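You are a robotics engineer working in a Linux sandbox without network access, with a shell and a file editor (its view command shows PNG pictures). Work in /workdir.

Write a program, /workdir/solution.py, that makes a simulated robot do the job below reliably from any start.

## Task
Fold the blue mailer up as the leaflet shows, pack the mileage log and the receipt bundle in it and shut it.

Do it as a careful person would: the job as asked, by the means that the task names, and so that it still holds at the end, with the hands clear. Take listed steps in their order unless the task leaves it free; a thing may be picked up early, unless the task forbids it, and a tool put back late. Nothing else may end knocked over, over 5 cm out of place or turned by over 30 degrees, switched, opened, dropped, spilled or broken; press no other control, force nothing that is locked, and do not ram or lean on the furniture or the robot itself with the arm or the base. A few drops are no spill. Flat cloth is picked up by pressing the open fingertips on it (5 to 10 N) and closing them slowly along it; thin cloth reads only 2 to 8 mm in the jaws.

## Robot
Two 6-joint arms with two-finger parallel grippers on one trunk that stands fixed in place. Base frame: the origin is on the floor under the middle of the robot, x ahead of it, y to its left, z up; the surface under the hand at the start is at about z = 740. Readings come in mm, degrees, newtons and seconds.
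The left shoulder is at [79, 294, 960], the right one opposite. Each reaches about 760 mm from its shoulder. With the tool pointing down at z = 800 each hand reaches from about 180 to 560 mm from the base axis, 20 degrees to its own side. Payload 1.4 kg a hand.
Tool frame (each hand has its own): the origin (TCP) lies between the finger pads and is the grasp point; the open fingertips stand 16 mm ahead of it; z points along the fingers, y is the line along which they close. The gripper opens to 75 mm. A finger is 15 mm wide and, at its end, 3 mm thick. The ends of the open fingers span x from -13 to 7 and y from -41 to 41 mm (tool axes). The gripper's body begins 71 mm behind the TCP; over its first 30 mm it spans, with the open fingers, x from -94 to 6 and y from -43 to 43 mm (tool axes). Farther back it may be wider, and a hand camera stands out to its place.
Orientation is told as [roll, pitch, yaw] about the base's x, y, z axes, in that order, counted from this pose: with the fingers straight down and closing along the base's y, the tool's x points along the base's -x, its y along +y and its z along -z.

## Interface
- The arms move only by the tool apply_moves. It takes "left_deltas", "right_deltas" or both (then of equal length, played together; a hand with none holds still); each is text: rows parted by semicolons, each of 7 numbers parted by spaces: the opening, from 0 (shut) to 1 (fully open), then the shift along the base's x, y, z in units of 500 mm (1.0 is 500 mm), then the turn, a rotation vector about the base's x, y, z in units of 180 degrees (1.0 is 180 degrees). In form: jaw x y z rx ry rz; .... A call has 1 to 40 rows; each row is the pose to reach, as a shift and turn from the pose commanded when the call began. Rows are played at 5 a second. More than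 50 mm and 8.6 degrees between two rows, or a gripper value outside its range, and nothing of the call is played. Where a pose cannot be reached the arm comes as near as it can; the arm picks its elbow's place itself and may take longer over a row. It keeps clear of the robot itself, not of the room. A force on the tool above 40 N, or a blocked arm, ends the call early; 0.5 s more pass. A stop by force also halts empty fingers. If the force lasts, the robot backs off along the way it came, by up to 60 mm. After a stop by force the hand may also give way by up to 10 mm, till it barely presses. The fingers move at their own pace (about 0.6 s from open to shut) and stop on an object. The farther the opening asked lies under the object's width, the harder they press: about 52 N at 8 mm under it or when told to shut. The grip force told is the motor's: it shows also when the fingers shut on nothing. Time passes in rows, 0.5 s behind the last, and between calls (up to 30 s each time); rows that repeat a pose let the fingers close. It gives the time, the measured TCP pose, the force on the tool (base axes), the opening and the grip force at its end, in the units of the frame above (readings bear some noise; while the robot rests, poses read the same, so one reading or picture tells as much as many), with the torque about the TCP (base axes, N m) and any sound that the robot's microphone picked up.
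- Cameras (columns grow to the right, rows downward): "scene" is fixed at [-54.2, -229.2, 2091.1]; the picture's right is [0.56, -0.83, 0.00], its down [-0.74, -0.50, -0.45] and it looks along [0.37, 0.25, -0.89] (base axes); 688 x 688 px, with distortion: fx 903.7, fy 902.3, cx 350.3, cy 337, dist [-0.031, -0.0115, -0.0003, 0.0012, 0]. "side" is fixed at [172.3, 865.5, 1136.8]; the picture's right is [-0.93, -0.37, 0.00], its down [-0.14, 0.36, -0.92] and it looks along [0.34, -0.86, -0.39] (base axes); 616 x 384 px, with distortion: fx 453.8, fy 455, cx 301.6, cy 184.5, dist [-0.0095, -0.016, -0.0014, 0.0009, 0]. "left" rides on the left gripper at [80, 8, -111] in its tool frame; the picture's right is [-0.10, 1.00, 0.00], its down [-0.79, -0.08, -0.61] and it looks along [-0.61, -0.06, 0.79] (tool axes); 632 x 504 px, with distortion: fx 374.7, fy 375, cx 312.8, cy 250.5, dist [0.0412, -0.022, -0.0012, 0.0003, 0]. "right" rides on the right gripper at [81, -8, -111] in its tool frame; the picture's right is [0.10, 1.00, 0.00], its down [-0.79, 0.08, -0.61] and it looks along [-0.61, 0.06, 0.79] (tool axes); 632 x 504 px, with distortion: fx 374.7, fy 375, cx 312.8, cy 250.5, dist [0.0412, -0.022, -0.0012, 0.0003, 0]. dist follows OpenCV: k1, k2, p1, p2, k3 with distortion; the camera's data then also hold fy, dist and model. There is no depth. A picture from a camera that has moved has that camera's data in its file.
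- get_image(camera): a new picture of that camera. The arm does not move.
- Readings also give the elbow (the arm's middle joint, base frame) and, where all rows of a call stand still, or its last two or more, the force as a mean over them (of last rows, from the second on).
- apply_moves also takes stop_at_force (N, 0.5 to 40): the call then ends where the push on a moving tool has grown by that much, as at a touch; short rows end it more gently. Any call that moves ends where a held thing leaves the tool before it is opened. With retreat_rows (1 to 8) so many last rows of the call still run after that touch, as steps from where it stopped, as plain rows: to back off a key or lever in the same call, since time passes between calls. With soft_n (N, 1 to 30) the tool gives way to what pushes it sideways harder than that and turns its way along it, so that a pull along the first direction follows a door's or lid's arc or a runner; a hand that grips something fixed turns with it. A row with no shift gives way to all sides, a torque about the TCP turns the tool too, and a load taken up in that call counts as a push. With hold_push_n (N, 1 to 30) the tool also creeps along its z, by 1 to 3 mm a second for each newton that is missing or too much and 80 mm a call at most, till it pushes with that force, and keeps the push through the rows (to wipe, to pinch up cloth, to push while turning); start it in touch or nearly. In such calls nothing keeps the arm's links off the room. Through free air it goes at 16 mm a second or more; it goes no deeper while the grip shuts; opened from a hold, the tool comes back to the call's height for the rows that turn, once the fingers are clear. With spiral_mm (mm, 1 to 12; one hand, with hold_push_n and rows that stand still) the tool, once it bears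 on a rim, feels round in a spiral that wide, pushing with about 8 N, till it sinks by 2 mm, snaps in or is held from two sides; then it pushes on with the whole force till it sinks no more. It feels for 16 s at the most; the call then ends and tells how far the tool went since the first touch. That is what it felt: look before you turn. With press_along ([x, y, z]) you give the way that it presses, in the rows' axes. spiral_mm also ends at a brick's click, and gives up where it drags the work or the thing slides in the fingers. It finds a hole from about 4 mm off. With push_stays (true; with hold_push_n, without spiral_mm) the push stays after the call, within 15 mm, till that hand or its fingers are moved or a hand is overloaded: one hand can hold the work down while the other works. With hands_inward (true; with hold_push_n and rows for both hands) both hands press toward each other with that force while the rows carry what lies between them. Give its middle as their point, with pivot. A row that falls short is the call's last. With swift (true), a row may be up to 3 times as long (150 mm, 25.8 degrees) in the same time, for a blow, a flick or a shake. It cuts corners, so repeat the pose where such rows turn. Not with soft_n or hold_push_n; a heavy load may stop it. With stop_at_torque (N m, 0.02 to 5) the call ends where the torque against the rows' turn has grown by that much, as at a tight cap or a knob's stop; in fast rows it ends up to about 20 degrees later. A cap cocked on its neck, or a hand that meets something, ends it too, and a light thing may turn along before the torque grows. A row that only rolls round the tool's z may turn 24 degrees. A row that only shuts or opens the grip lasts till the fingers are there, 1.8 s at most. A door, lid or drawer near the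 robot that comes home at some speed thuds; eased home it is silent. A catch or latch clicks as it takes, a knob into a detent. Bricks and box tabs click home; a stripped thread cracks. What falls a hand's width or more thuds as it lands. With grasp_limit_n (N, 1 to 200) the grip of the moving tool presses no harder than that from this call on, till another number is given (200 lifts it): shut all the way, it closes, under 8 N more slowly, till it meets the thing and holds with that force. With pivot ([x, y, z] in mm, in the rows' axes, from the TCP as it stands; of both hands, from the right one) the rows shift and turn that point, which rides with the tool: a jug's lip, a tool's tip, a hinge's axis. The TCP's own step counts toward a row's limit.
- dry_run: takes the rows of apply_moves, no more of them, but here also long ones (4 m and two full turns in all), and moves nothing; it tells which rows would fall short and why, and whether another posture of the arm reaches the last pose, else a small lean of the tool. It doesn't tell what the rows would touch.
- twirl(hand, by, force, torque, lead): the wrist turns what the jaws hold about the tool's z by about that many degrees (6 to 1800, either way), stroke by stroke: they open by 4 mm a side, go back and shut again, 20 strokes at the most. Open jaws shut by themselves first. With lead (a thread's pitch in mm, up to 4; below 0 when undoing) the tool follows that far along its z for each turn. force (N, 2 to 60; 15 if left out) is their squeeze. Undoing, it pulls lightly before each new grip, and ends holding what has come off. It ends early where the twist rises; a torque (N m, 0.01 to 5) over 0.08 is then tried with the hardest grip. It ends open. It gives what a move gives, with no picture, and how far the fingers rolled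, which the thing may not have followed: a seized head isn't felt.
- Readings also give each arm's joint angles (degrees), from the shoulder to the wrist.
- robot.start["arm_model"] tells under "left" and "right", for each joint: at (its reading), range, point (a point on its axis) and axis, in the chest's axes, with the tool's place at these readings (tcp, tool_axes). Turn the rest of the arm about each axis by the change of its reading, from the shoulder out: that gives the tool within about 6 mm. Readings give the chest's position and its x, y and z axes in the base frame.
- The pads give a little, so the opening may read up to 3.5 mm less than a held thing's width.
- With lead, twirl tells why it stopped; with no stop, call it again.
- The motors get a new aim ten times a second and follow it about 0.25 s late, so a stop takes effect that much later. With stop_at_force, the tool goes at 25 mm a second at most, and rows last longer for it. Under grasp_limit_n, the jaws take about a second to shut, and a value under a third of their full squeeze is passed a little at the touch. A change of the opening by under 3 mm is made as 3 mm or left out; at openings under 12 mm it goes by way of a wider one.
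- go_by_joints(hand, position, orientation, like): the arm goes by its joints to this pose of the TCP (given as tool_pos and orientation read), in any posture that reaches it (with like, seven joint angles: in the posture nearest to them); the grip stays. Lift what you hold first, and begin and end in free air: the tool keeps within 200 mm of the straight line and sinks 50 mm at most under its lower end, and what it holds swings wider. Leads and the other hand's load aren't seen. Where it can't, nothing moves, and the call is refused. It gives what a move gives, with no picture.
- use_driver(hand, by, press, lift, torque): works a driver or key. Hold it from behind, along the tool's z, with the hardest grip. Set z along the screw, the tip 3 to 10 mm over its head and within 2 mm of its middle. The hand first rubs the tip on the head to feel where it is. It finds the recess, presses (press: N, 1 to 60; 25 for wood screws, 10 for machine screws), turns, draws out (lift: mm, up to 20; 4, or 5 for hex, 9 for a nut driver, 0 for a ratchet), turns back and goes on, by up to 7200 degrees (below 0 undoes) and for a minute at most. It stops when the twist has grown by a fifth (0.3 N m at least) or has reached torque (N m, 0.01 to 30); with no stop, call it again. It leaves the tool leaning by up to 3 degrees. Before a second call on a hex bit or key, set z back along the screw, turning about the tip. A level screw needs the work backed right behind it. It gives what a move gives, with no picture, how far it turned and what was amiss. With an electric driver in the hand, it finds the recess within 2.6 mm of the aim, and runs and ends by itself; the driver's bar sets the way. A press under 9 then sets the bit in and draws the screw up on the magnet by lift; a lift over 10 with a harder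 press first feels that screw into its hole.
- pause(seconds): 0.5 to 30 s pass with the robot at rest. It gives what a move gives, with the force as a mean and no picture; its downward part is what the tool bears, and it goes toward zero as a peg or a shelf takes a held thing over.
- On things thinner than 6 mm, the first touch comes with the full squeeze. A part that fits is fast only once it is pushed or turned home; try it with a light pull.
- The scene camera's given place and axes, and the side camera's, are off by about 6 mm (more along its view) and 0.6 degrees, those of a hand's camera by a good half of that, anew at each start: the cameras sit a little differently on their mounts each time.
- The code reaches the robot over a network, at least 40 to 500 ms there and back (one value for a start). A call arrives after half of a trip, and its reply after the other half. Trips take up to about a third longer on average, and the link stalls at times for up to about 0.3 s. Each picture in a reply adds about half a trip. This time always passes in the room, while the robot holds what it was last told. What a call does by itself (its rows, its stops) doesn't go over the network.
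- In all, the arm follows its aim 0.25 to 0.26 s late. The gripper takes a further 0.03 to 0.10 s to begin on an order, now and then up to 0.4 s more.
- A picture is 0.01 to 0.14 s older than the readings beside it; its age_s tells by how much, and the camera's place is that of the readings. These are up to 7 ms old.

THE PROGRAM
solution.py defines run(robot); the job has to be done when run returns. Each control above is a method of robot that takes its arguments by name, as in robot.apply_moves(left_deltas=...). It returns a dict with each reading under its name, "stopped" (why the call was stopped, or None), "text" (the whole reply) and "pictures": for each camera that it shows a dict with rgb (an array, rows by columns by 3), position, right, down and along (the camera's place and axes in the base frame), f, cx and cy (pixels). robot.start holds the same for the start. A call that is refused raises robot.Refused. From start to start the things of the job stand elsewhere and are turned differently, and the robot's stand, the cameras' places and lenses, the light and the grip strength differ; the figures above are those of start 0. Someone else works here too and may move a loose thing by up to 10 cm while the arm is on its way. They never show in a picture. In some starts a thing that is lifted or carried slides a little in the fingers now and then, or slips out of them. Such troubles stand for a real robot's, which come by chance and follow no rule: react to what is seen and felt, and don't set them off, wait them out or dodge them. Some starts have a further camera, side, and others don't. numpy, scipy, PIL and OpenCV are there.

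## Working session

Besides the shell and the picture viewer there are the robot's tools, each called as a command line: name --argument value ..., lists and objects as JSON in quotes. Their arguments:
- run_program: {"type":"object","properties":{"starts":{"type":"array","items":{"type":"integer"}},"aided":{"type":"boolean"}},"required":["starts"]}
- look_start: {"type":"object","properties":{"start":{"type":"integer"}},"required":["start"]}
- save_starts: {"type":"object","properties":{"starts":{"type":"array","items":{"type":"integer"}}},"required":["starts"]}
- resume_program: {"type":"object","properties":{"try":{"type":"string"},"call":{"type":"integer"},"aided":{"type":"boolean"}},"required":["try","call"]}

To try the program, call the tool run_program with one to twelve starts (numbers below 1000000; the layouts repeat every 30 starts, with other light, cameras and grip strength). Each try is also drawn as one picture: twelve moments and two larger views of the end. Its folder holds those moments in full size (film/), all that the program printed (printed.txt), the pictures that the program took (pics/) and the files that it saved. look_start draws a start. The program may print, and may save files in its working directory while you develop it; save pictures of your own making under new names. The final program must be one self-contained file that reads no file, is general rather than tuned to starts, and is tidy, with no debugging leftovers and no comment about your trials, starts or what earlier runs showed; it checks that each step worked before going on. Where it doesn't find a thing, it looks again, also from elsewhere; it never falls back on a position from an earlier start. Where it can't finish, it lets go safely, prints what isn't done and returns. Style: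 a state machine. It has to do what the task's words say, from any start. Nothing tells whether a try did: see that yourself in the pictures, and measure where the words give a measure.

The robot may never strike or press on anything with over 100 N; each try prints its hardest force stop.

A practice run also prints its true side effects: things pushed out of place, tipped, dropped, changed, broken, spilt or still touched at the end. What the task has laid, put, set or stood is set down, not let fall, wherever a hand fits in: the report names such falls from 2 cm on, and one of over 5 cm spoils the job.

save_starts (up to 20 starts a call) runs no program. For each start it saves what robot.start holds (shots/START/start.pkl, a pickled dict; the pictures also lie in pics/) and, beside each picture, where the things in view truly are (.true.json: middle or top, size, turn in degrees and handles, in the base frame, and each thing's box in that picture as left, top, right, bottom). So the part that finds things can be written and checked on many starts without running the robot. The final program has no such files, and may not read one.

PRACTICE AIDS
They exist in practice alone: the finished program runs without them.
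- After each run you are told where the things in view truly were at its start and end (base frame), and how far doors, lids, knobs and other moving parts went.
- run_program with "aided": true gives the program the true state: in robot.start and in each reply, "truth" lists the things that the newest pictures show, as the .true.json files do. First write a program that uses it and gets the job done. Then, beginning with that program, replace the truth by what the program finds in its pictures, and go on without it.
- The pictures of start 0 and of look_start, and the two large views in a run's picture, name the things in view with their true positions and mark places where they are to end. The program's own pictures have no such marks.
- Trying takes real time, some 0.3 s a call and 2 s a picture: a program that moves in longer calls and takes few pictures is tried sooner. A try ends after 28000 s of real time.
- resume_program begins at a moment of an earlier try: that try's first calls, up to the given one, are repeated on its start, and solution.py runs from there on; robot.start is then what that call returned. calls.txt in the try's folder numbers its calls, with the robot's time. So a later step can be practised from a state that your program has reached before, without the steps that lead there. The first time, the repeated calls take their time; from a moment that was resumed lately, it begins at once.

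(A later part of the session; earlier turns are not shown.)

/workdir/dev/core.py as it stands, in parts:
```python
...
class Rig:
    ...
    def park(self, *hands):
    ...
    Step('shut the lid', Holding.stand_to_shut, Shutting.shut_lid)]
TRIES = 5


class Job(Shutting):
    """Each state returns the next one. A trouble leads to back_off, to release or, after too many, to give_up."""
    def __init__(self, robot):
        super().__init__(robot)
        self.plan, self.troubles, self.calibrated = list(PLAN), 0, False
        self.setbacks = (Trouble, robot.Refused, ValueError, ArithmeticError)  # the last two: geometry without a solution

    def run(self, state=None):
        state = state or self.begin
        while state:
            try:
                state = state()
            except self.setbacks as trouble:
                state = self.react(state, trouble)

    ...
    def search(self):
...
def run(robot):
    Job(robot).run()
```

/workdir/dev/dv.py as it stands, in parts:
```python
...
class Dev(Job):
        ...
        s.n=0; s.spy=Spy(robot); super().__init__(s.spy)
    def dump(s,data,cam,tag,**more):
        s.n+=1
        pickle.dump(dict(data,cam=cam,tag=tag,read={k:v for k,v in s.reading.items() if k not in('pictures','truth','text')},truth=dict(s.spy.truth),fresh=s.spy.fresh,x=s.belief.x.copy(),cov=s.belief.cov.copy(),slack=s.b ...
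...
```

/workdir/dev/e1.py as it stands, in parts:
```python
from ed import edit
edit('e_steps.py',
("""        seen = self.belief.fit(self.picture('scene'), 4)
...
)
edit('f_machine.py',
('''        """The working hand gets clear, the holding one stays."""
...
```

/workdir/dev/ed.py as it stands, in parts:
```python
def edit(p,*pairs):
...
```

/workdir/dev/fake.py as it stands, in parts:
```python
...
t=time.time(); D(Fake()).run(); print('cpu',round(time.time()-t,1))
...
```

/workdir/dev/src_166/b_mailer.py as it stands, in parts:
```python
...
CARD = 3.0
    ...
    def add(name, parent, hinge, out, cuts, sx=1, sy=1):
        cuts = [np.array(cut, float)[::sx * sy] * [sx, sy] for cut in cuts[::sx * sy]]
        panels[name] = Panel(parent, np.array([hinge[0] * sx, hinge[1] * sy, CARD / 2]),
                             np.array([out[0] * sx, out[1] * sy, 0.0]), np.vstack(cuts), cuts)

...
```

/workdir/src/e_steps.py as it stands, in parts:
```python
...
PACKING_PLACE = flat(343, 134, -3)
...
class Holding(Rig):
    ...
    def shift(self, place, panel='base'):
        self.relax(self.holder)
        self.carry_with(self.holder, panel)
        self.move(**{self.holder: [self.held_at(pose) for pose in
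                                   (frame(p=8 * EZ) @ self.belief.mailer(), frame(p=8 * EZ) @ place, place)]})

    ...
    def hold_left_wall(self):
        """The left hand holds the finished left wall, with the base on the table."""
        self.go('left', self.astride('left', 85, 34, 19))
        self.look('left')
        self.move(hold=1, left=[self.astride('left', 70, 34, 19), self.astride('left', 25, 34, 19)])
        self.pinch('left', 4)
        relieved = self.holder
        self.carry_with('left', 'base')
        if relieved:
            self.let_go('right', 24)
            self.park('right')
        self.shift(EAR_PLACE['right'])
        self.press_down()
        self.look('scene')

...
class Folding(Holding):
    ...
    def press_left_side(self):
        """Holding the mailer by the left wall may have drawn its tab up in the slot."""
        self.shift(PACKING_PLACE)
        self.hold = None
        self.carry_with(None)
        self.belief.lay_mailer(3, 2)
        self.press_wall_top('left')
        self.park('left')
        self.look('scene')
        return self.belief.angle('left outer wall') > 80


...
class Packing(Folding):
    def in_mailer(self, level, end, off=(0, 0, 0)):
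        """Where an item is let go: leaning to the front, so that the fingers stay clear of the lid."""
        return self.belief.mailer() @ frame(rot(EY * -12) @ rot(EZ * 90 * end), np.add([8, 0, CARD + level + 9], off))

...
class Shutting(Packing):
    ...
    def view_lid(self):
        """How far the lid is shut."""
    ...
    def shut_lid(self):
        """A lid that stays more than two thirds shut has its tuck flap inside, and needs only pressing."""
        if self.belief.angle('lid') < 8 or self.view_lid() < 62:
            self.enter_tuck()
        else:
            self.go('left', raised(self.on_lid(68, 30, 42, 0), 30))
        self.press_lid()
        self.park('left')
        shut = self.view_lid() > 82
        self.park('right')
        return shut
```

```bash
cd /workdir/dev; python3 - <<'E'
from ed import edit
edit('e_steps.py',
("np.add([8, 0, CARD + level + 9], off)","np.add([8, 2, CARD + level + 9], off)"),
("        self.shift(PACKING_PLACE)\n        self.hold = None\n","        self.park('right')\n        self.shift(PACKING_PLACE)\n        self.hold = None\n"),
("self.view_lid() > 82","self.view_lid() > 88"))
E
python3 mk.py; cat mk.py; sed -n '1,/^class Arm/p' ../src/a_geom.py; cat ../src/b_mailer.py; sed -n '1,/^def find_lid/p' ../src/c_vision.py
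```

```text
import glob
src=''.join(open(f).read() for f in sorted(glob.glob('/workdir/src/[a-z]_*.py')))
open('/workdir/dev/core.py','w').write(src)
import contextlib
import copy
import functools
import itertools
import math
import re
from collections import namedtuple

import cv2
import numpy as np
from numpy.linalg import inv, norm
from scipy.spatial import ConvexHull
from scipy.spatial.distance import cdist

TABLE = 740.0
HANDS = ('left', 'right')
OTHER = {'left': 'right', 'right': 'left'}
SIDE = {'left': 1, 'right': -1}
EX, EY, EZ = np.eye(3)


class Trouble(Exception):
    """A step did not work out."""


class Lost(Trouble):
    """The mailer is not where it was believed to be."""


# ---------------------------------------------------------------- geometry (mm, degrees)

def sin(a):
    return math.sin(math.radians(a))


def cos(a):
    return math.cos(math.radians(a))


def unit(v):
    v = np.asarray(v, float)
    return v / norm(v, axis=-1, keepdims=True)


def rot(vector):
    return cv2.Rodrigues(np.radians(np.asarray(vector, float)))[0]


def rotvec(R):
    return np.degrees(cv2.Rodrigues(np.ascontiguousarray(R[:3, :3]))[0].ravel())


def frame(R=None, p=None):
    M = np.eye(4)
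    if R is not None:
        M[:3, :3] = R
    if p is not None:
        M[:3, 3] = p
    return M


def about(point, vector):
    R = rot(vector)
    return frame(R, point - R @ point)


def put(M, points):
    return np.asarray(points, float) @ M[:3, :3].T + M[:3, 3]


def between(A, B, s):
    return frame(rot(s * rotvec(B[:3, :3] @ A[:3, :3].T)) @ A[:3, :3], A[:3, 3] + s * (B[:3, 3] - A[:3, 3]))


def blend(table, key):
    """Interpolates between the rows of a table."""
    return np.array([np.interp(key, list(table), column) for column in zip(*table.values())])


def apart(A, B):
    return norm(A[:3, 3] - B[:3, 3]), norm(rotvec(A[:3, :3] @ B[:3, :3].T))


def heading(v):
    return math.degrees(math.atan2(v[1], v[0]))


def flat(x, y, yaw, z=TABLE):
    return frame(rot(EZ * yaw), [x, y, z])


def squared_up(R):
    u, _, vt = np.linalg.svd(R)
    return u @ vt


DOWN = np.diag([-1.0, 1.0, -1.0])


def from_rpy(rpy):
    return rot(EZ * rpy[2]) @ rot(EY * rpy[1]) @ rot(EX * rpy[0]) @ DOWN


def to_rpy(pose):
    R = pose[:3, :3] @ DOWN
    return [heading(R[2, [2, 1]]), -math.degrees(math.asin(R[2, 0])), heading(R[:, 0])]


# ---------------------------------------------------------------- arm

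JOINTS = [0, 1, 3, 4, 5, 6]
SERVO_STIFFNESS = np.array([80, 80, 80, 10, 10, 10.0])  # N m per radian
TIP = np.array([1.0, 0.0, 16.0])


class Arm:

# ---------------------------------------------------------------- mailer
# Its frame: origin under the middle of the base, x toward the lid, y to the left, z up.

CARD = 3.0
WALL_X, WALL_H = 46.5, 55.0
EAR_Y, OUTER_Y, TOP_Y, INNER_Y, STRIP_END = 79.9, 83.3, 138.3, 145.2, 198.0
LID_X, TUCK_X, WING_Y, SLOT_Y = 101.5, 191.0, 72.0, 76.3

# hinge: a point of the crease; out: the way the panel runs from it; cuts: its cut edges, counterclockwise.
Panel = namedtuple('Panel', 'parent hinge out outline cuts')


def both_sides(half):
    return [(x, -y) for x, y in half[::-1] if y] + half


def build_panels():
    panels = {}

    def add(name, parent, hinge, out, cuts, sx=1, sy=1):
        cuts = [np.array(cut, float)[::sx * sy] * [sx, sy] for cut in cuts[::sx * sy]]
        panels[name] = Panel(parent, np.array([hinge[0] * sx, hinge[1] * sy, CARD / 2]),
                             np.array([out[0] * sx, out[1] * sy, 0.0]), np.vstack(cuts), cuts)

    def corners(*points):
        return [[p] for p in points]

    add('base', None, (0, 0), (1, 0),
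        corners((WALL_X, -OUTER_Y), (WALL_X, OUTER_Y), (-WALL_X, OUTER_Y), (-WALL_X, -OUTER_Y)))
    rim = both_sides([(90.7, 0), (91.5, 4.2), (93.8, 7.8), (97.3, 10.1), (101.5, 11), (101.5, EAR_Y)])
    add('front wall', 'base', (WALL_X, 0), (1, 0), [[(WALL_X, -EAR_Y)], rim, [(WALL_X, EAR_Y)]], sx=-1)
    add('back wall', 'base', (WALL_X, 0), (1, 0),
        corners((WALL_X, -EAR_Y), (LID_X, -EAR_Y), (LID_X, EAR_Y), (WALL_X, EAR_Y)))
    add('lid', 'back wall', (LID_X, 0), (1, 0),
        corners((LID_X, -WING_Y), (TUCK_X, -WING_Y), (TUCK_X, WING_Y), (LID_X, WING_Y)))
    add('tuck flap', 'lid', (TUCK_X, 0), (1, 0),
        [both_sides([(241, 43), (238.7, 53), (233.5, 60.5), (226, 65.4), (217, 67), (TUCK_X, 67)])])
    ear = [(99.3, EAR_Y), (98.6, 97), (84, 122), (54, 122), (50, 118), (50, EAR_Y)]
    wing = [(185.3, WING_Y), (170, 117.5), (143, 117.5), (135, 112.5), (128, 107.5), (121, 101.8), (115.5, 96.3),
            (111, 90.5), (107.8, 85.5), (105.6, 79), (104.8, WING_Y)]
    for hand, s in SIDE.items():
        add(hand + ' front ear', 'front wall', (0, EAR_Y), (0, 1), [ear], sx=-1, sy=s)
        add(hand + ' back ear', 'back wall', (0, EAR_Y), (0, 1), [ear], sy=s)
        add(hand + ' lid wing', 'lid', (0, WING_Y), (0, 1), [wing], sy=s)
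        add(hand + ' outer wall', 'base', (0, OUTER_Y), (0, 1),
            [[(48, OUTER_Y), (48, TOP_Y)], [(-48, TOP_Y), (-48, OUTER_Y)]], sy=s)
        add(hand + ' wall top', hand + ' outer wall', (0, TOP_Y), (0, 1),
            [[(44, TOP_Y), (44, INNER_Y)], [(-44, INNER_Y), (-44, TOP_Y)]], sy=s)
        add(hand + ' inner wall', hand + ' wall top', (0, INNER_Y), (0, 1),
            [[(44, INNER_Y), (41, STRIP_END), (11, STRIP_END)], [(-11, STRIP_END), (-41, STRIP_END), (-44, INNER_Y)]],
            sy=s)
    return panels


PANELS = build_panels()
NAMES = list(PANELS)
CREASES = NAMES[1:]


def lineage(name):
    return [] if name == 'base' else lineage(PANELS[name].parent) + [name]


def unfolded(angles):
    """Each panel's pose in the mailer's frame, given the fold angles by name."""
    poses = {'base': np.eye(4)}
    for name in CREASES:
        panel = PANELS[name]
        poses[name] = poses[panel.parent] @ about(panel.hinge, np.cross(panel.out, EZ) * angles.get(name, 0))
    return poses


def edge_samples():
    """Points along all edges of the flat blank's panels: panel number, place, outward direction, whether it is a cut."""
    slots = [np.array([(-11, -2.5), (-11, 2.5), (11, 2.5), (11, -2.5), (-11, -2.5)]) + [0, s * SLOT_Y] for s in (1, -1)]
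    lines = [('base', slot, True) for slot in slots]
    for name in CREASES:
        panel = PANELS[name]
        lines += [(name, cut, True) for cut in panel.cuts]
        lines += [(name, panel.outline[[-1, 0]], False), (panel.parent, panel.outline[[0, -1]], False)]
    samples = []
    for name, line, cut in lines:
        for a, b in zip(line, line[1:]):
            n = max(1, int(norm(b - a) / (4 if cut else 8)))
            samples += [(NAMES.index(name), [*(a + (b - a) * (i + 0.5) / n), CARD / 2], np.cross([*unit(b - a), 0], EZ), cut)
                        for i in range(n)]
    return map(np.array, zip(*samples))


def panel_map():
    """The flat blank at two pixels a millimetre, each pixel holding its panel's number (255 outside)."""
    image = np.full((1000, 1000), 255, np.uint8)
    for k, name in enumerate(NAMES):
        cv2.fillPoly(image, [np.round((PANELS[name].outline + 250) * 2).astype(np.int32)], k)
    return image


EDGE_PANEL, EDGE_PLACE, EDGE_OUT, EDGE_CUT = edge_samples()
PANEL_MAP = panel_map()
CARRIED = np.array([[crease in lineage(name) for crease in CREASES] for name in NAMES], int)


def panel_at(points):
    index = np.clip(np.round((points[..., :2] + 250) * 2), 0, 999).astype(int)
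    return PANEL_MAP[index[..., 1], index[..., 0]]


def first_hit(poses, eye, targets):
    """For rays from the eye: the share of the way to each target at which they meet a panel, and which."""
    share, which = np.full(len(targets), np.inf), np.full(len(targets), -1)
    for k, name in enumerate(NAMES):
        back = inv(poses[name])
        start, way = put(back, eye), (targets - eye) @ back[:3, :3].T
        s = (CARD / 2 - start[2]) / np.where(np.abs(way[:, 2]) < 1e-6, 1e-6, way[:, 2])
        hit = (s > 0) & (s < share) & (panel_at(start + way * s[:, None]) == k)
        share[hit], which[hit] = s[hit], k
    return share, which


def face_samples(step=10):
    places = np.mgrid[-100:241:step, -195:196:step].reshape(2, -1).T.astype(float)
    places = places[panel_at(places) != 255]
    rim = np.flatnonzero(EDGE_CUT)[::2]
    return np.r_[panel_at(places), EDGE_PANEL[rim]], np.vstack([np.c_[places, [CARD / 2] * len(places)], EDGE_PLACE[rim]])


FACE_PANEL, FACE_PLACE = face_samples()


def card_points(angles):
    """Points all over the card, in the mailer's frame."""
    poses = np.array(list(unfolded(angles).values()))[FACE_PANEL]
    return np.einsum('nij,nj->ni', poses[:, :3, :3], FACE_PLACE) + poses[:, :3, 3]


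def fold_axes(name, angle):
    """At a fold angle: the way the panel runs from its crease and the way it folds, in its parent's frame."""
    out = PANELS[name].out
    return out * cos(angle) + EZ * sin(angle), EZ * cos(angle) - out * sin(angle)


def crease_moment(name, angle):
    """N mm that it takes to fold a crease this far."""
    length = {'wall': 160 if 'outer' not in name and 'inner' not in name else 92, 'lid': 144, 'flap': 134, 'ear': 49,
              'wing': 80, 'top': 88}[name.split()[-1]]
    return 1.3 * length * max(0, min(1, angle / 15))

# ---------------------------------------------------------------- pictures

class Picture:
    def __init__(self, name, data):
        self.name, self.rgb = name, np.asarray(data['rgb'])
        self.pose = frame(squared_up(np.array([data['right'], data['down'], data['along']], float).T), data['position'])
        self.focal = np.array([data['f'], data.get('fy', data['f'])], float)
        self.centre = np.array([data['cx'], data['cy']], float)
        self.dist = np.array(data.get('dist', [0] * 5), float)
        r, g, b = np.moveaxis(self.rgb.astype(np.float32), 2, 0)
        # Where blue card is overexposed, its blue is restored from its red.
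        b = b + np.clip((b - 242) / 8, 0, 1) * np.clip((g - r - 42) / 18, 0, 1) * np.maximum(0, 2.05 * r - b)
        light = 2 * b + g + r
        blue = (2 * b - g - r - 0.04 * light) / (cv2.GaussianBlur(light, (0, 0), 3) + 40)
        self.blue = cv2.GaussianBlur(np.maximum(blue, -0.05), (0, 0), 0.7)
        self.hidden = np.zeros(self.blue.shape, np.uint8)
        self.joints = self.mount = self.width = None

    def project(self, points):
        """Pixels of points given in the camera's own axes."""
        z = np.maximum(points[..., 2], 1e-3)
        x, y = points[..., 0] / z, points[..., 1] / z
        k1, k2, p1, p2, k3 = self.dist
        r2 = np.minimum(x * x + y * y, 2.0)
        g = 1 + r2 * (k1 + r2 * (k2 + r2 * k3))
        return self.centre + self.focal * np.stack([x * g + 2 * p1 * x * y + p2 * (r2 + 2 * x * x),
                                                    y * g + 2 * p2 * x * y + p1 * (r2 + 2 * y * y)], -1)

    def shows(self, pixels, margin=4):
        h, w = self.blue.shape
        inside = np.all((pixels > margin) & (pixels < [w - 1 - margin, h - 1 - margin]), -1)
        index = np.clip(pixels, 0, [w - 1, h - 1]).astype(int)
        return inside & (self.hidden[index[..., 1], index[..., 0]] == 0)

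    def hide(self, hulls, grow=15):
        """Marks what lies behind convex bodies, given in the camera's axes."""
        mask = np.zeros_like(self.hidden)
        for hull in hulls:
            hull = hull[hull[:, 2] > 5]
            if len(hull):
                cv2.fillConvexPoly(mask, cv2.convexHull(np.clip(self.project(hull), -3e3, 3e3).astype(np.int32)), 1)
        self.hidden |= cv2.dilate(mask, np.ones((grow, grow), np.uint8))


def sample(image, pixels):
    pixels = pixels.astype(np.float32)
    return cv2.remap(image, pixels[..., 0], pixels[..., 1], cv2.INTER_LINEAR, borderMode=cv2.BORDER_REPLICATE)


def edge_response(image, pixels, normals, radius):
    """How much the image falls off across each edge at offsets from -radius to radius, and its value beyond."""
    offsets = np.arange(-radius - 2, radius + 3.0)
    line = pixels[:, None] + normals[:, None] * offsets[:, None]
    along = (normals[:, ::-1] * [-2, 2])[:, None]
    profile = (sample(image, line - along) + sample(image, line) + sample(image, line + along)) / 3
    beyond = (profile[:, 3:-1] + profile[:, 4:]) / 2
    return (profile[:, :-4] + profile[:, 1:-3]) / 2 - beyond, np.minimum(profile[:, 3:-1], profile[:, 4:])


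def find_edges(image, pixels, normals, radii):
    """Offset of the best step from blue to not blue along each normal, and whether there is one."""
    radius = int(radii.max()) + 1
    step, beyond = edge_response(image, pixels, normals, radius)
    far = np.arange(-radius, radius + 1) / radii[:, None]
    score = np.where((np.abs(far) <= 1) & (beyond < 0.16), np.minimum(step, 0.3) * (1 - 0.5 * far ** 2), 0)
    score[:, 1:-1] *= (step[:, 1:-1] >= step[:, :-2]) & (step[:, 1:-1] >= step[:, 2:])
    best, rows = score[:, 1:-1].argmax(1) + 1, np.arange(len(pixels))
    a, b, c = step[rows, best - 1], step[rows, best], step[rows, best + 1]
    return best - radius + np.clip(0.5 * (a - c) / np.minimum(a - 2 * b + c, -1e-6), -1, 1), score[rows, best] > 0.05


def hand_hulls(width):
    """The fingers, their carriage, the motor and the camera as convex bodies in the tool's frame."""
    finger = [(6, 0, 16), (6, 2, 16), (-5, 0, 16), (-5, 2, 16), (6, 0, -58), (6, 24, -58), (-70, 0, -45), (-70, 18, -45),
              (-94, 0, -60), (-94, 24, -60)]

    def block(xs, ys, zs):
        return np.array([(x, y, z) for x in xs for y in ys for z in zs], float)

    half = max(43, width / 2 + 24)
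    return [(np.array(finger, float) + [0, width / 2, 0]) * [1, s, 1] for s in (1, -1)] + [
        block((6, -94), (-half, half), (-58, -82)), block((-12, -76), (-32, 32), (-82, -200)),
        block((-12, 96), (-18, 18), (-98, -130))]


def find_fingertips(picture, camera):
    """Pairs of a fingertip (tool's frame) and its pixel, found by the finger's outline."""
    light = cv2.GaussianBlur(np.log(picture.rgb[..., 1:].astype(np.float32).sum(2) + 40), (0, 0), 0.8)
    found, back = [], inv(camera)
    shifts = np.stack(np.meshgrid(np.arange(-18, 18.1, 0.5), np.arange(-18, 18.1, 0.5)), -1).reshape(-1, 2)
    for s in (1, -1):
        corners = np.array([(5.5, 6.8, -7), (5.5, 1.7, 16), (5.5, 0, 16), (-4.5, 0, 16), (-19, 0, 1)])
        corners = (corners + [0, picture.width / 2, 0]) * [1, s, 1]
        outline = picture.project(put(back, corners))
        score = 0
        for a, b, n in zip(outline, outline[1:], (8, 3, 4, 4)):
            normal = unit((b - a)[::-1] * [-s, s])
            at = shifts[:, None] + a + (b - a) * ((np.arange(n) + 0.5) / n)[:, None]
            score = score + np.clip(sample(light, at + 1.2 * normal) - sample(light, at - 1.2 * normal), -0.1, 0.6).sum(1)
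        if score.max() > 3.5:
            found.append((corners[2], outline[2] + shifts[score.argmax()]))
    return found


def find_outline(picture, camera, angles, middle, reach):
    """The best place on the table for the mailer's outline on the blue in a picture, within reach of a point."""
    xs, ys = np.add.outer(middle[:2], [-reach, reach])
    step, pad = 4.0, 64
    grid = np.stack(np.meshgrid(np.arange(xs[0] - pad * step, xs[1] + pad * step + 1, step),
                                np.arange(ys[0] - pad * step, ys[1] + pad * step + 1, step), indexing='ij'), -1)
    seen = put(inv(camera), np.dstack([grid, np.full(grid.shape[:2], TABLE + CARD)]))
    pixels = picture.project(seen)
    r, g, b = np.moveaxis(sample(cv2.GaussianBlur(picture.rgb, (0, 0), 1), pixels).astype(np.float32), 2, 0)
    known = picture.shows(pixels) & (seen[..., 2] > 20)
    blue = known & (sample(picture.blue, pixels) > 0.14) & (b > 50)
    green = known & ~blue & (g > r + 0.08 * g) & (g > 0.93 * b) & (g > 30)
    best, eye = (-np.inf, None), camera[:3, 3]
    for yaw in range(-69, 70, 3):
        inside = np.zeros((2 * pad + 1, 2 * pad + 1), np.uint8)
        for name, pose in unfolded(angles).items():
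            corners = put(flat(*middle[:2], yaw) @ pose, np.insert(PANELS[name].outline, 2, CARD, 1))
            shadow = eye + (corners - eye) * (TABLE + CARD - eye[2]) / (corners[:, 2:] - eye[2]) - middle
            cv2.fillPoly(inside, [np.round(shadow[:, 1::-1] / step + pad).astype(np.int32)], 1)
        rim = cv2.dilate(inside, np.ones((9, 9), np.uint8)) - inside
        score = cv2.matchTemplate(blue.astype(np.float32) - green, inside.astype(np.float32) - rim, cv2.TM_CCORR)
        i, j = np.unravel_index(score.argmax(), score.shape)
        if score[i, j] / inside.sum() > best[0]:
            best = (score[i, j] / inside.sum(), flat(xs[0] + i * step, ys[0] + j * step, yaw))
    return best[1]


def silhouette(picture, seen_from, angles):
    mask = np.zeros_like(picture.hidden)
    for name, pose in unfolded(angles).items():
        corners = put(seen_from @ pose, np.insert(PANELS[name].outline, 2, CARD / 2, 1))
        cv2.fillPoly(mask, [picture.project(corners).round().astype(np.int32)], 1)
    return mask


def blue_surplus(picture, mask):
    """How many more of the mask's pixels in view are blue than not."""
    return np.sum(np.where(picture.blue > 0.14, 1, -1)[mask > picture.hidden])


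def find_lid(picture, seen_from, angles):
```

```bash
cd /workdir/dev; python3 - <<'E'
from ed import edit
edit('a_geom.py',("import contextlib\n",'''"""Folds a roll-end mailer from its flat blank, packs a log and a bundle in it and shuts it.

A model of the card is fitted to the cameras' pictures, along with the errors of the arms (Belief). Rig moves the soft
arms to true poses; Holding, Folding, Packing and Shutting are the skills, and Job is the state machine that runs them.
"""
import contextlib
'''),
("JOINTS = [0, 1, 3, 4, 5, 6]\n","JOINTS = [0, 1, 3, 4, 5, 6]  # the readings hold a seventh joint, which never moves\n"),
("TIP = np.array([1.0, 0.0, 16.0])\n","TIP = np.array([1.0, 0.0, 16.0])  # between the fingertips, in the tool's frame\n"))
edit('b_mailer.py',(("    \"\"\"N mm that it takes","    return 1.3 * length"),'''    """N mm that it takes to fold an ear, a wing or the tuck flap this far."""
    length = {'ear': 49, 'wing': 80, 'flap': 134}[name.split()[-1]]
'''))
edit('f_machine.py',("        self.setbacks = (Trouble, robot.Refused, ValueError, ArithmeticError)  # the last two: geometry without a solution\n",
"        self.setbacks = (Trouble, robot.Refused, *UNSOLVABLE)\n"),
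("TRIES = 5\n","TRIES = 5\nUNSOLVABLE = (ValueError, ArithmeticError, cv2.error)  # what geometry without a solution raises\n"))
E
python3 mk.py; python3 - <<'E'
import ast,re,collections
s=open('core.py').read(); t=ast.parse(s)
names=[n.name for n in ast.walk(t) if isinstance(n,(ast.FunctionDef,ast.ClassDef))]+[x.id for n in t.body if isinstance(n,ast.Assign) for tg in n.targets for x in ast.walk(tg) if isinstance(x,ast.Name)]+[a.asname or a.name for n in t.body if isinstance(n,(ast.Import,ast.ImportFrom)) for a in n.names]
print('unused',[n for n in names if len(re.findall(r'\b'+n+r'\b',s))<2])
for f in ast.walk(t):
    if isinstance(f,ast.FunctionDef):
        used={n.id for n in ast.walk(f) if isinstance(n,ast.Name) and isinstance(n.ctx,ast.Load)}
        st={n.id for n in ast.walk(f) if isinstance(n,ast.Name) and isinstance(n.ctx,ast.Store)}|{a.arg for a in f.args.args}
        u=st-used-{'_','self'}
        if u: print(f.name,u)
print(collections.Counter(len(l)//10*10 for l in s.split('\n') if len(l)>=120))
print([l.strip() for l in s.split('\n') if re.search(r'(?i)\b(trial|start \d|run \d|earlier|debug|test)',l)])
E
grep -n 'print\|open(' core.py; ./allfake.sh 3 8 14 | grep -o 'Trouble[^|]*\|The mailer is[^|]*\|[A-Z]\{4,\} [a-z_]* [a-z]*' | sort | uniq -c; grep -n "def run(self" -A3 core.py
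```

```text
unused []
Counter({120: 44, 130: 12})
['"""How far an earlier try has curled the strip."""', '"""The strip is straight, or has sprung back from an earlier try. The outer wall has to be up before it is curled."""']
2087:        print(f'Trouble in trying to {self.plan[0].name}: {trouble}')
2156:        print('Not done:', ', '.join(step.name for step in self.plan))
2159:        print('The mailer is folded, packed and shut.')
      3 LEAFLET lift_blank left
     10 LEAFLET press_down right
      4 LEAFLET raise_strip right
      3 The mailer is folded, packed and shut.
2078:    def run(self, state=None):
2079-        state = state or self.begin
2080-        while state:
2081-            try:
```

```bash
cd /workdir/dev; python3 - <<'E'
from ed import edit
edit('e_steps.py',('"""How far an earlier try has curled the strip."""','"""Looks how far a strip that has sprung back is still curled."""'),
("The strip is straight, or has sprung back from an earlier try. The outer","The strip is straight, or was curled and has sprung back. The outer"))
edit('f_machine.py',("    def run(self, state=None):\n        state = state or self.begin\n","    def run(self, state):\n"),
("    Job(robot).run()","    job = Job(robot)\n    job.run(job.begin)"))
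s=open('dv.py').read()
s=s.replace("    def dump(s,data","    def run(s,state=None): super().run(state or s.begin)\n    def dump(s,data",1); open('dv.py','w').write(s)
E
python3 mk.py; ./allfake.sh 5 | grep -o 'Trouble[^|]*\|The mailer is[^|]*\|Error.*' | sort | uniq -c; cp -r ../src src_168; cp core.py core168.py; cp core.py ../solution.py; cd ..; python3 -c "import solution; print(solution.run)"
```

```text
      1 The mailer is folded, packed and shut.
<function run at 0x7f29d6b61a80>
```

run_program --starts '[219,220,221,222,223,224,225,226,227,228,229,230]' --aided false

```text
start 219: the program ran to its end; ended at 761 s after 362 calls; force stops 0; side effects: none; picture: runs/168_start219/film.png
truly, at the start (base frame, mm): blue mailer middle [334.0, 235.0, 741.0], turned -114.0 degrees; mileage log middle [305.0, -260.0, 752.0], turned -172.0 degrees; blue mailer inside top [337.0, 234.0, 743.0], turned -114.0 degrees; receipt bundle middle [298.0, -160.0, 752.0], turned 179.0 degrees; blue mailer front wall middle [266.0, 265.0, 741.0], turned to 0.0 degrees (shut 90.0, open 0.0); blue mailer back wall middle [402.0, 205.0, 741.0], turned to -0.0 degrees (shut 90.0, open 0.0); blue mailer right outer wall middle [289.0, 134.0, 741.0], turned to -0.0 degrees (shut 90.0, open 0.0); blue mailer right front ear middle [227.0, 173.0, 741.0], turned to -0.0 degrees (shut 90.0, open 0.0); blue mailer left outer wall middle [378.0, 337.0, 741.0], turned to -0.0 degrees (shut 90.0, open 0.0); blue mailer left front ear middle [308.0, 356.0, 741.0], turned to -0.0 degrees (shut 90.0, open 0.0); blue mailer right back ear middle [360.0, 115.0, 741.0], turned to 0.0 degrees (shut 90.0, open 0.0); blue mailer left back ear middle [440.0, 298.0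, 741.0], turned to 0.0 degrees (shut 90.0, open 0.0); blue mailer right wall top middle [277.0, 105.0, 741.0], turned to -0.0 degrees (shut 90.0, open 0.0); blue mailer right inner wall middle [265.0, 78.0, 741.0], turned to -0.0 degrees (shut 90.0, open 0.0); blue mailer left wall top middle [391.0, 365.0, 741.0], turned to -0.0 degrees (shut 90.0, open 0.0); blue mailer lid middle [468.0, 176.0, 741.0], turned to -0.0 degrees (shut 90.0, open 0.0)
truly, at the end (base frame, mm): blue mailer middle [407.0, 134.0, 741.0], turned -80.0 degrees; mileage log middle [423.0, 131.0, 751.0], turned -79.0 degrees; blue mailer inside top [411.0, 134.0, 743.0], turned -80.0 degrees; receipt bundle middle [413.0, 131.0, 767.0], turned -80.0 degrees; blue mailer left wall top middle [393.0, 213.0, 796.0], turned to 94.7 degrees (shut 90.0, open 0.0); blue mailer left front ear middle [367.0, 208.0, 768.0], turned to 89.4 degrees (shut 90.0, open 0.0); blue mailer left outer wall middle [393.0, 216.0, 769.0], turned to 89.5 degrees (shut 90.0, open 0.0); blue mailer left inner wall middle [394.0, 209.0, 769.0], turned to 84.5 degrees (shut 90.0, open 0.0); blue mailer left lid wing middle [396.0, 203.0, 775.0], turned to 95.0 degrees (shut 90.0, open 0.0); blue mailer left back ear middle [419.0, 217.0, 767.0], turned to 89.4 degrees (shut 90.0, open 0.0); records tray middle [302.0, -210.0, 745.0], turned -176.0 degrees; blue mailer lid middle [407.0, 134.0, 794.0], turned to 91.5 degrees (shut 90.0, open 0.0); blue mailer front wall middle [361.0, 126.0, 769.0], turned to 89.1 degrees (shut 90.0, open 0.0); blue mailer tuck flap middle [364.0, 126.0, 768.0], turned to 88.0 degrees (shut 90.0, open 0.0); blue mailer back wall middle [452.0, 142.0, 769.0], turned to 91.4 degrees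 (shut 90.0, open 0.0); blue mailer right wall top middle [421.0, 55.0, 796.0], turned to 94.5 degrees (shut 90.0, open 0.0)
truly, parts that move: blue mailer front wall turns from 90 (shut) to 0 (open) degrees: 0 at the start, 0 to 98.9 on the way, 89.1 at the end; blue mailer back wall turns from 90 (shut) to 0 (open) degrees: -0 at the start, -0.3 to 156.4 on the way, 91.4 at the end; blue mailer right outer wall turns from 90 (shut) to 0 (open) degrees: -0 at the start, -1.3 to 90.1 on the way, 89.5 at the end; blue mailer right front ear turns from 90 (shut) to 0 (open) degrees: -0 at the start, -0 to 155.3 on the way, 89.4 at the end; blue mailer left outer wall turns from 90 (shut) to 0 (open) degrees: -0 at the start, -2.9 to 90.5 on the way, 89.5 at the end; blue mailer left front ear turns from 90 (shut) to 0 (open) degrees: -0 at the start, -0 to 159 on the way, 89.4 at the end; blue mailer right back ear turns from 90 (shut) to 0 (open) degrees: 0 at the start, -65.2 to 157.9 on the way, 89.4 at the end; blue mailer left back ear turns from 90 (shut) to 0 (open) degrees: 0 at the start, -65.2 to 157.1 on the way, 89.4 at the end
The mailer is folded, packed and shut.

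start 220: the program ran to its end; ended at 740 s after 349 calls; force stops 0; side effects: none; picture: runs/168_start220/film.png
truly, at the start (base frame, mm): blue mailer middle [243.0, 183.0, 741.0], turned -57.0 degrees; mileage log middle [364.0, -192.0, 752.0], turned -113.0 degrees; blue mailer inside top [246.0, 185.0, 743.0], turned -57.0 degrees; receipt bundle middle [274.0, -148.0, 752.0], turned -122.0 degrees; blue mailer back wall middle [305.0, 223.0, 741.0], turned to -0.0 degrees (shut 90.0, open 0.0); blue mailer lid middle [366.0, 263.0, 741.0], turned to -0.0 degrees (shut 90.0, open 0.0); blue mailer right back ear middle [358.0, 138.0, 741.0], turned to 0.0 degrees (shut 90.0, open 0.0); blue mailer right lid wing middle [416.0, 185.0, 741.0], turned to 0.0 degrees (shut 90.0, open 0.0); blue mailer left back ear middle [250.0, 306.0, 741.0], turned to 0.0 degrees (shut 90.0, open 0.0); blue mailer left lid wing middle [316.0, 339.0, 741.0], turned to 0.0 degrees (shut 90.0, open 0.0); blue mailer tuck flap middle [424.0, 300.0, 741.0], turned to -0.0 degrees (shut 90.0, open 0.0); blue mailer right outer wall middle [303.0, 90.0, 741.0], turned to -0.0 degrees (shut 90.0, open 0.0); blue mailer left outer wall middle [183.0, 276.0, 741.0], turned to -0.0 degrees (shut 90.0, open 0.0); blue mailer right wall top middle [320.0, 64.0, 741.0], turned to -0.0 degrees (shut 90.0, open 0.0); blue mailer front wall middle [181.0, 143.0, 741.0], turned to 0.0 degrees (shut 90.0, open 0.0); blue mailer left wall top middle [166.0, 302.0, 741.0], turned to -0.0 degrees (shut 90.0, open 0.0)
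truly, at the end (base frame, mm): blue mailer middle [385.0, 135.0, 741.0], turned -81.0 degrees; mileage log middle [389.0, 142.0, 751.0], turned -82.0 degrees; blue mailer inside top [389.0, 136.0, 743.0], turned -81.0 degrees; receipt bundle middle [389.0, 138.0, 767.0], turned -82.0 degrees; blue mailer left wall top middle [373.0, 214.0, 796.0], turned to 94.3 degrees (shut 90.0, open 0.0); blue mailer left outer wall middle [372.0, 218.0, 769.0], turned to 89.5 degrees (shut 90.0, open 0.0); blue mailer left inner wall middle [374.0, 211.0, 769.0], turned to 84.9 degrees (shut 90.0, open 0.0); blue mailer left lid wing middle [376.0, 205.0, 775.0], turned to 95.1 degrees (shut 90.0, open 0.0); blue mailer left back ear middle [399.0, 218.0, 767.0], turned to 89.4 degrees (shut 90.0, open 0.0); records tray middle [319.0, -170.0, 745.0], turned -117.0 degrees; blue mailer lid middle [386.0, 135.0, 794.0], turned to 91.5 degrees (shut 90.0, open 0.0); blue mailer front wall middle [339.0, 128.0, 769.0], turned to 89.1 degrees (shut 90.0, open 0.0); blue mailer tuck flap middle [342.0, 128.0, 768.0], turned to 88.0 degrees (shut 90.0, open 0.0); blue mailer back wall middle [431.0, 142.0, 769.0], turned to 91.4 degrees (shut 90.0, open 0.0); blue mailer right wall top middle [397.0, 56.0, 796.0], turned to 93.6 degrees (shut 90.0, open 0.0); blue mailer right lid wing middle [398.0, 64.0, 775.0], turned to 89.6 degrees (shut 90.0, open 0.0)
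truly, parts that move: blue mailer back wall turns from 90 (shut) to 0 (open) degrees: -0 at the start, -0.5 to 156.6 on the way, 91.4 at the end; blue mailer lid turns from 90 (shut) to 0 (open) degrees: -0 at the start, -2.5 to 91.5 on the way, 91.5 at the end; blue mailer right back ear turns from 90 (shut) to 0 (open) degrees: 0 at the start, -63.8 to 158.9 on the way, 89.4 at the end; blue mailer right lid wing turns from 90 (shut) to 0 (open) degrees: 0 at the start, 0 to 153.9 on the way, 89.6 at the end; blue mailer left back ear turns from 90 (shut) to 0 (open) degrees: 0 at the start, -63.9 to 152.9 on the way, 89.4 at the end; blue mailer left lid wing turns from 90 (shut) to 0 (open) degrees: 0 at the start, 0 to 161.4 on the way, 95.1 at the end; blue mailer tuck flap turns from 90 (shut) to 0 (open) degrees: -0 at the start, -0 to 131.9 on the way, 88 at the end; blue mailer right outer wall turns from 90 (shut) to 0 (open) degrees: -0 at the start, -1.8 to 90.4 on the way, 89.5 at the end
The mailer is folded, packed and shut.

start 221: the program ran to its end; ended at 892 s after 348 calls; force stops 0; side effects: none; picture: runs/168_start221/film.png
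truly, at the start (base frame, mm): blue mailer middle [358.0, 183.0, 741.0], turned -57.0 degrees; mileage log middle [468.0, -152.0, 752.0], turned 28.0 degrees; blue mailer inside top [361.0, 185.0, 743.0], turned -57.0 degrees; receipt bundle middle [508.0, -244.0, 752.0], turned 19.0 degrees; blue mailer front wall middle [296.0, 142.0, 741.0], turned to 0.0 degrees (shut 90.0, open 0.0); blue mailer back wall middle [420.0, 223.0, 741.0], turned to -0.0 degrees (shut 90.0, open 0.0); blue mailer left outer wall middle [297.0, 276.0, 741.0], turned to -0.0 degrees (shut 90.0, open 0.0); blue mailer left front ear middle [243.0, 227.0, 741.0], turned to -0.0 degrees (shut 90.0, open 0.0); blue mailer left back ear middle [364.0, 306.0, 741.0], turned to 0.0 degrees (shut 90.0, open 0.0); blue mailer left wall top middle [280.0, 301.0, 741.0], turned to -0.0 degrees (shut 90.0, open 0.0); blue mailer right outer wall middle [419.0, 90.0, 741.0], turned to -0.0 degrees (shut 90.0, open 0.0); blue mailer right front ear middle [352.0, 60.0, 741.0], turned to -0.0 degrees (shut 90.0, open 0.0); blue mailer right back ear middle [473.0, 139.0, 741.0], turned to 0.0 degrees (shut 90.0, open 0.0); blue mailer left inner wall middle [264.0, 326.0, 741.0], turned to -0.0 degrees (shut 90.0, open 0.0); blue mailer lid middle [480.0, 263.0, 741.0], turned to -0.0 degrees (shut 90.0, open 0.0); blue mailer left lid wing middle [430.0, 340.0, 741.0], turned to 0.0 degrees (shut 90.0, open 0.0)
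truly, at the end (base frame, mm): blue mailer middle [387.0, 140.0, 741.0], turned -80.0 degrees; mileage log middle [395.0, 140.0, 751.0], turned 101.0 degrees; blue mailer inside top [391.0, 140.0, 743.0], turned -80.0 degrees; receipt bundle middle [395.0, 142.0, 767.0], turned 103.0 degrees; blue mailer left wall top middle [373.0, 218.0, 796.0], turned to 94.7 degrees (shut 90.0, open 0.0); blue mailer left front ear middle [346.0, 214.0, 768.0], turned to 89.4 degrees (shut 90.0, open 0.0); blue mailer left outer wall middle [372.0, 222.0, 769.0], turned to 89.5 degrees (shut 90.0, open 0.0); blue mailer left inner wall middle [373.0, 215.0, 769.0], turned to 84.5 degrees (shut 90.0, open 0.0); blue mailer left lid wing middle [376.0, 209.0, 775.0], turned to 95.1 degrees (shut 90.0, open 0.0); blue mailer left back ear middle [398.0, 223.0, 767.0], turned to 89.4 degrees (shut 90.0, open 0.0); blue mailer lid middle [387.0, 140.0, 794.0], turned to 91.4 degrees (shut 90.0, open 0.0); blue mailer front wall middle [341.0, 131.0, 769.0], turned to 89.1 degrees (shut 90.0, open 0.0); blue mailer tuck flap middle [344.0, 132.0, 768.0], turned to 88.1 degrees (shut 90.0, open 0.0); blue mailer back wall middle [432.0, 148.0, 769.0], turned to 91.4 degrees (shut 90.0, open 0.0); records tray middle [488.0, -198.0, 745.0], turned 24.0 degrees; blue mailer right wall top middle [402.0, 61.0, 796.0], turned to 93.7 degrees (shut 90.0, open 0.0)
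truly, parts that move: blue mailer front wall turns from 90 (shut) to 0 (open) degrees: 0 at the start, -0.1 to 102.7 on the way, 89.1 at the end; blue mailer back wall turns from 90 (shut) to 0 (open) degrees: -0 at the start, -0.5 to 157.3 on the way, 91.4 at the end; blue mailer left outer wall turns from 90 (shut) to 0 (open) degrees: -0 at the start, -3.3 to 90.5 on the way, 89.5 at the end; blue mailer left front ear turns from 90 (shut) to 0 (open) degrees: -0 at the start, -0 to 157.2 on the way, 89.4 at the end; blue mailer left back ear turns from 90 (shut) to 0 (open) degrees: 0 at the start, -67.3 to 156.3 on the way, 89.4 at the end; blue mailer left wall top turns from 90 (shut) to 0 (open) degrees: -0 at the start, -1.7 to 99.2 on the way, 94.7 at the end; blue mailer right outer wall turns from 90 (shut) to 0 (open) degrees: -0 at the start, -1.5 to 90.3 on the way, 89.5 at the end; blue mailer right front ear turns from 90 (shut) to 0 (open) degrees: -0 at the start, -0 to 158.8 on the way, 89.4 at the end
The mailer is folded, packed and shut.

start 222: the program ran to its end; ended at 826 s after 358 calls; force stops 0; side effects: none; picture: runs/168_start222/film.png
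truly, at the start (base frame, mm): blue mailer middle [392.0, 59.0, 741.0], turned -96.0 degrees; mileage log middle [505.0, -246.0, 752.0], turned 102.0 degrees; blue mailer inside top [396.0, 59.0, 743.0], turned -96.0 degrees; receipt bundle middle [605.0, -232.0, 752.0], turned 93.0 degrees; blue mailer front wall middle [319.0, 67.0, 741.0], turned to 0.0 degrees (shut 90.0, open 0.0); blue mailer left front ear middle [331.0, 166.0, 741.0], turned to -0.0 degrees (shut 90.0, open 0.0); blue mailer left outer wall middle [405.0, 170.0, 741.0], turned to -0.0 degrees (shut 90.0, open 0.0); blue mailer right front ear middle [309.0, -32.0, 741.0], turned to -0.0 degrees (shut 90.0, open 0.0); blue mailer left wall top middle [408.0, 200.0, 741.0], turned to -0.0 degrees (shut 90.0, open 0.0); blue mailer back wall middle [466.0, 51.0, 741.0], turned to -0.0 degrees (shut 90.0, open 0.0); blue mailer right outer wall middle [380.0, -51.0, 741.0], turned to -0.0 degrees (shut 90.0, open 0.0); blue mailer left inner wall middle [411.0, 230.0, 741.0], turned to -0.0 degrees (shut 90.0, open 0.0); blue mailer left back ear middle [475.0, 150.0, 741.0], turned to 0.0 degrees (shut 90.0, open 0.0); blue mailer right wall top middle [377.0, -82.0, 741.0], turned to -0.0 degrees (shut 90.0, open 0.0); blue mailer right back ear middle [453.0, -48.0, 741.0], turned to 0.0 degrees (shut 90.0, open 0.0); blue mailer right inner wall middle [373.0, -112.0, 741.0], turned to -0.0 degrees (shut 90.0, open 0.0)
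truly, at the end (base frame, mm): blue mailer middle [391.0, 135.0, 741.0], turned -80.0 degrees; mileage log middle [401.0, 138.0, 751.0], turned 99.0 degrees; blue mailer inside top [395.0, 136.0, 743.0], turned -80.0 degrees; receipt bundle middle [400.0, 141.0, 767.0], turned 101.0 degrees; blue mailer left wall top middle [377.0, 214.0, 796.0], turned to 93.4 degrees (shut 90.0, open 0.0); blue mailer left front ear middle [351.0, 209.0, 768.0], turned to 89.4 degrees (shut 90.0, open 0.0); blue mailer left outer wall middle [377.0, 217.0, 769.0], turned to 89.5 degrees (shut 90.0, open 0.0); blue mailer left inner wall middle [378.0, 210.0, 769.0], turned to 85.8 degrees (shut 90.0, open 0.0); blue mailer left lid wing middle [380.0, 204.0, 775.0], turned to 94.8 degrees (shut 90.0, open 0.0); blue mailer left back ear middle [403.0, 218.0, 767.0], turned to 89.4 degrees (shut 90.0, open 0.0); blue mailer lid middle [391.0, 135.0, 794.0], turned to 91.5 degrees (shut 90.0, open 0.0); blue mailer front wall middle [345.0, 127.0, 769.0], turned to 89.1 degrees (shut 90.0, open 0.0); blue mailer tuck flap middle [348.0, 127.0, 768.0], turned to 88.0 degrees (shut 90.0, open 0.0); blue mailer back wall middle [436.0, 143.0, 769.0], turned to 91.4 degrees (shut 90.0, open 0.0); records tray middle [555.0, -239.0, 745.0], turned 98.0 degrees; blue mailer right wall top middle [405.0, 56.0, 796.0], turned to 94.7 degrees (shut 90.0, open 0.0)
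truly, parts that move: blue mailer front wall turns from 90 (shut) to 0 (open) degrees: 0 at the start, 0 to 101.6 on the way, 89.1 at the end; blue mailer left front ear turns from 90 (shut) to 0 (open) degrees: -0 at the start, -0 to 156.7 on the way, 89.4 at the end; blue mailer left outer wall turns from 90 (shut) to 0 (open) degrees: -0 at the start, -3.3 to 90.5 on the way, 89.5 at the end; blue mailer right front ear turns from 90 (shut) to 0 (open) degrees: -0 at the start, -0 to 160.2 on the way, 89.4 at the end; blue mailer left wall top turns from 90 (shut) to 0 (open) degrees: -0 at the start, -1.1 to 99.5 on the way, 93.4 at the end; blue mailer back wall turns from 90 (shut) to 0 (open) degrees: -0 at the start, -0.5 to 154.4 on the way, 91.4 at the end; blue mailer right outer wall turns from 90 (shut) to 0 (open) degrees: -0 at the start, -1.4 to 90.4 on the way, 89.5 at the end; blue mailer left inner wall turns from 90 (shut) to 0 (open) degrees: -0 at the start, -0 to 111.9 on the way, 85.8 at the end
The mailer is folded, packed and shut.

start 223: the program ran to its end; ended at 802 s after 344 calls; force stops 0; side effects: none; picture: runs/168_start223/film.png
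truly, at the start (base frame, mm): blue mailer middle [295.0, 96.0, 741.0], turned -113.0 degrees; mileage log middle [427.0, -276.0, 752.0], turned 10.0 degrees; blue mailer inside top [298.0, 94.0, 743.0], turned -113.0 degrees; receipt bundle middle [438.0, -375.0, 752.0], turned 1.0 degrees; blue mailer right outer wall middle [251.0, -6.0, 741.0], turned to -0.0 degrees (shut 90.0, open 0.0); blue mailer right wall top middle [239.0, -35.0, 741.0], turned to -0.0 degrees (shut 90.0, open 0.0); blue mailer right back ear middle [322.0, -25.0, 741.0], turned to 0.0 degrees (shut 90.0, open 0.0); blue mailer right front ear middle [189.0, 33.0, 741.0], turned to -0.0 degrees (shut 90.0, open 0.0); blue mailer back wall middle [363.0, 66.0, 741.0], turned to -0.0 degrees (shut 90.0, open 0.0); blue mailer front wall middle [227.0, 125.0, 741.0], turned to 0.0 degrees (shut 90.0, open 0.0); blue mailer right inner wall middle [227.0, -62.0, 741.0], turned to -0.0 degrees (shut 90.0, open 0.0); blue mailer right lid wing middle [393.0, -46.0, 741.0], turned to 0.0 degrees (shut 90.0, open 0.0); blue mailer lid middle [429.0, 38.0, 741.0], turned to -0.0 degrees (shut 90.0, open 0.0); blue mailer left outer wall middle [339.0, 198.0, 741.0], turned to -0.0 degrees (shut 90.0, open 0.0); blue mailer left back ear middle [401.0, 159.0, 741.0], turned to 0.0 degrees (shut 90.0, open 0.0); blue mailer left front ear middle [268.0, 216.0, 741.0], turned to -0.0 degrees (shut 90.0, open 0.0)
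truly, at the end (base frame, mm): blue mailer middle [387.0, 138.0, 741.0], turned -80.0 degrees; mileage log middle [398.0, 136.0, 751.0], turned 102.0 degrees; blue mailer inside top [391.0, 138.0, 743.0], turned -80.0 degrees; receipt bundle middle [392.0, 141.0, 767.0], turned 101.0 degrees; records tray middle [432.0, -326.0, 745.0], turned 6.0 degrees; blue mailer left wall top middle [374.0, 217.0, 796.0], turned to 94.3 degrees (shut 90.0, open 0.0); blue mailer left front ear middle [347.0, 212.0, 768.0], turned to 89.4 degrees (shut 90.0, open 0.0); blue mailer left outer wall middle [373.0, 220.0, 769.0], turned to 89.5 degrees (shut 90.0, open 0.0); blue mailer left inner wall middle [375.0, 213.0, 769.0], turned to 85.0 degrees (shut 90.0, open 0.0); blue mailer left lid wing middle [377.0, 207.0, 775.0], turned to 94.8 degrees (shut 90.0, open 0.0); blue mailer left back ear middle [400.0, 221.0, 767.0], turned to 89.4 degrees (shut 90.0, open 0.0); blue mailer lid middle [388.0, 138.0, 794.0], turned to 91.5 degrees (shut 90.0, open 0.0); blue mailer front wall middle [341.0, 130.0, 769.0], turned to 89.1 degrees (shut 90.0, open 0.0); blue mailer tuck flap middle [344.0, 130.0, 768.0], turned to 88.0 degrees (shut 90.0, open 0.0); blue mailer back wall middle [433.0, 145.0, 769.0], turned to 91.4 degrees (shut 90.0, open 0.0); blue mailer right wall top middle [401.0, 58.0, 796.0], turned to 94.7 degrees (shut 90.0, open 0.0)
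truly, parts that move: blue mailer right outer wall turns from 90 (shut) to 0 (open) degrees: -0 at the start, -1.1 to 90 on the way, 89.5 at the end; blue mailer right wall top turns from 90 (shut) to 0 (open) degrees: -0 at the start, -0 to 98.8 on the way, 94.7 at the end; blue mailer right back ear turns from 90 (shut) to 0 (open) degrees: 0 at the start, -58.5 to 148.5 on the way, 89.4 at the end; blue mailer right front ear turns from 90 (shut) to 0 (open) degrees: -0 at the start, -0 to 157.7 on the way, 89.4 at the end; blue mailer back wall turns from 90 (shut) to 0 (open) degrees: -0 at the start, -0.2 to 155 on the way, 91.4 at the end; blue mailer front wall turns from 90 (shut) to 0 (open) degrees: 0 at the start, 0 to 104.1 on the way, 89.1 at the end; blue mailer right inner wall turns from 90 (shut) to 0 (open) degrees: -0 at the start, -0 to 110.4 on the way, 84.5 at the end; blue mailer right lid wing turns from 90 (shut) to 0 (open) degrees: 0 at the start, 0 to 162.5 on the way, 92.8 at the end
The mailer is folded, packed and shut.

start 224: the program ran to its end; ended at 939 s after 411 calls; force stops 0; side effects: none; picture: runs/168_start224/film.png
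truly, at the start (base frame, mm): blue mailer middle [242.0, 130.0, 741.0], turned -105.0 degrees; mileage log middle [301.0, -246.0, 752.0], turned 58.0 degrees; blue mailer inside top [246.0, 129.0, 743.0], turned -105.0 degrees; receipt bundle middle [382.0, -305.0, 752.0], turned 49.0 degrees; blue mailer back wall middle [314.0, 111.0, 741.0], turned to -0.0 degrees (shut 90.0, open 0.0); blue mailer lid middle [384.0, 92.0, 741.0], turned to -0.0 degrees (shut 90.0, open 0.0); blue mailer left back ear middle [337.0, 208.0, 741.0], turned to 0.0 degrees (shut 90.0, open 0.0); blue mailer right back ear middle [286.0, 14.0, 741.0], turned to 0.0 degrees (shut 90.0, open 0.0); blue mailer left lid wing middle [407.0, 181.0, 741.0], turned to 0.0 degrees (shut 90.0, open 0.0); blue mailer right lid wing middle [360.0, 4.0, 741.0], turned to 0.0 degrees (shut 90.0, open 0.0); blue mailer left outer wall middle [270.0, 237.0, 741.0], turned to -0.0 degrees (shut 90.0, open 0.0); blue mailer right outer wall middle [214.0, 22.0, 741.0], turned to -0.0 degrees (shut 90.0, open 0.0); blue mailer front wall middle [171.0, 148.0, 741.0], turned to 0.0 degrees (shut 90.0, open 0.0); blue mailer tuck flap middle [450.0, 75.0, 741.0], turned to -0.0 degrees (shut 90.0, open 0.0); blue mailer left wall top middle [278.0, 267.0, 741.0], turned to -0.0 degrees (shut 90.0, open 0.0); blue mailer right wall top middle [206.0, -8.0, 741.0], turned to -0.0 degrees (shut 90.0, open 0.0)
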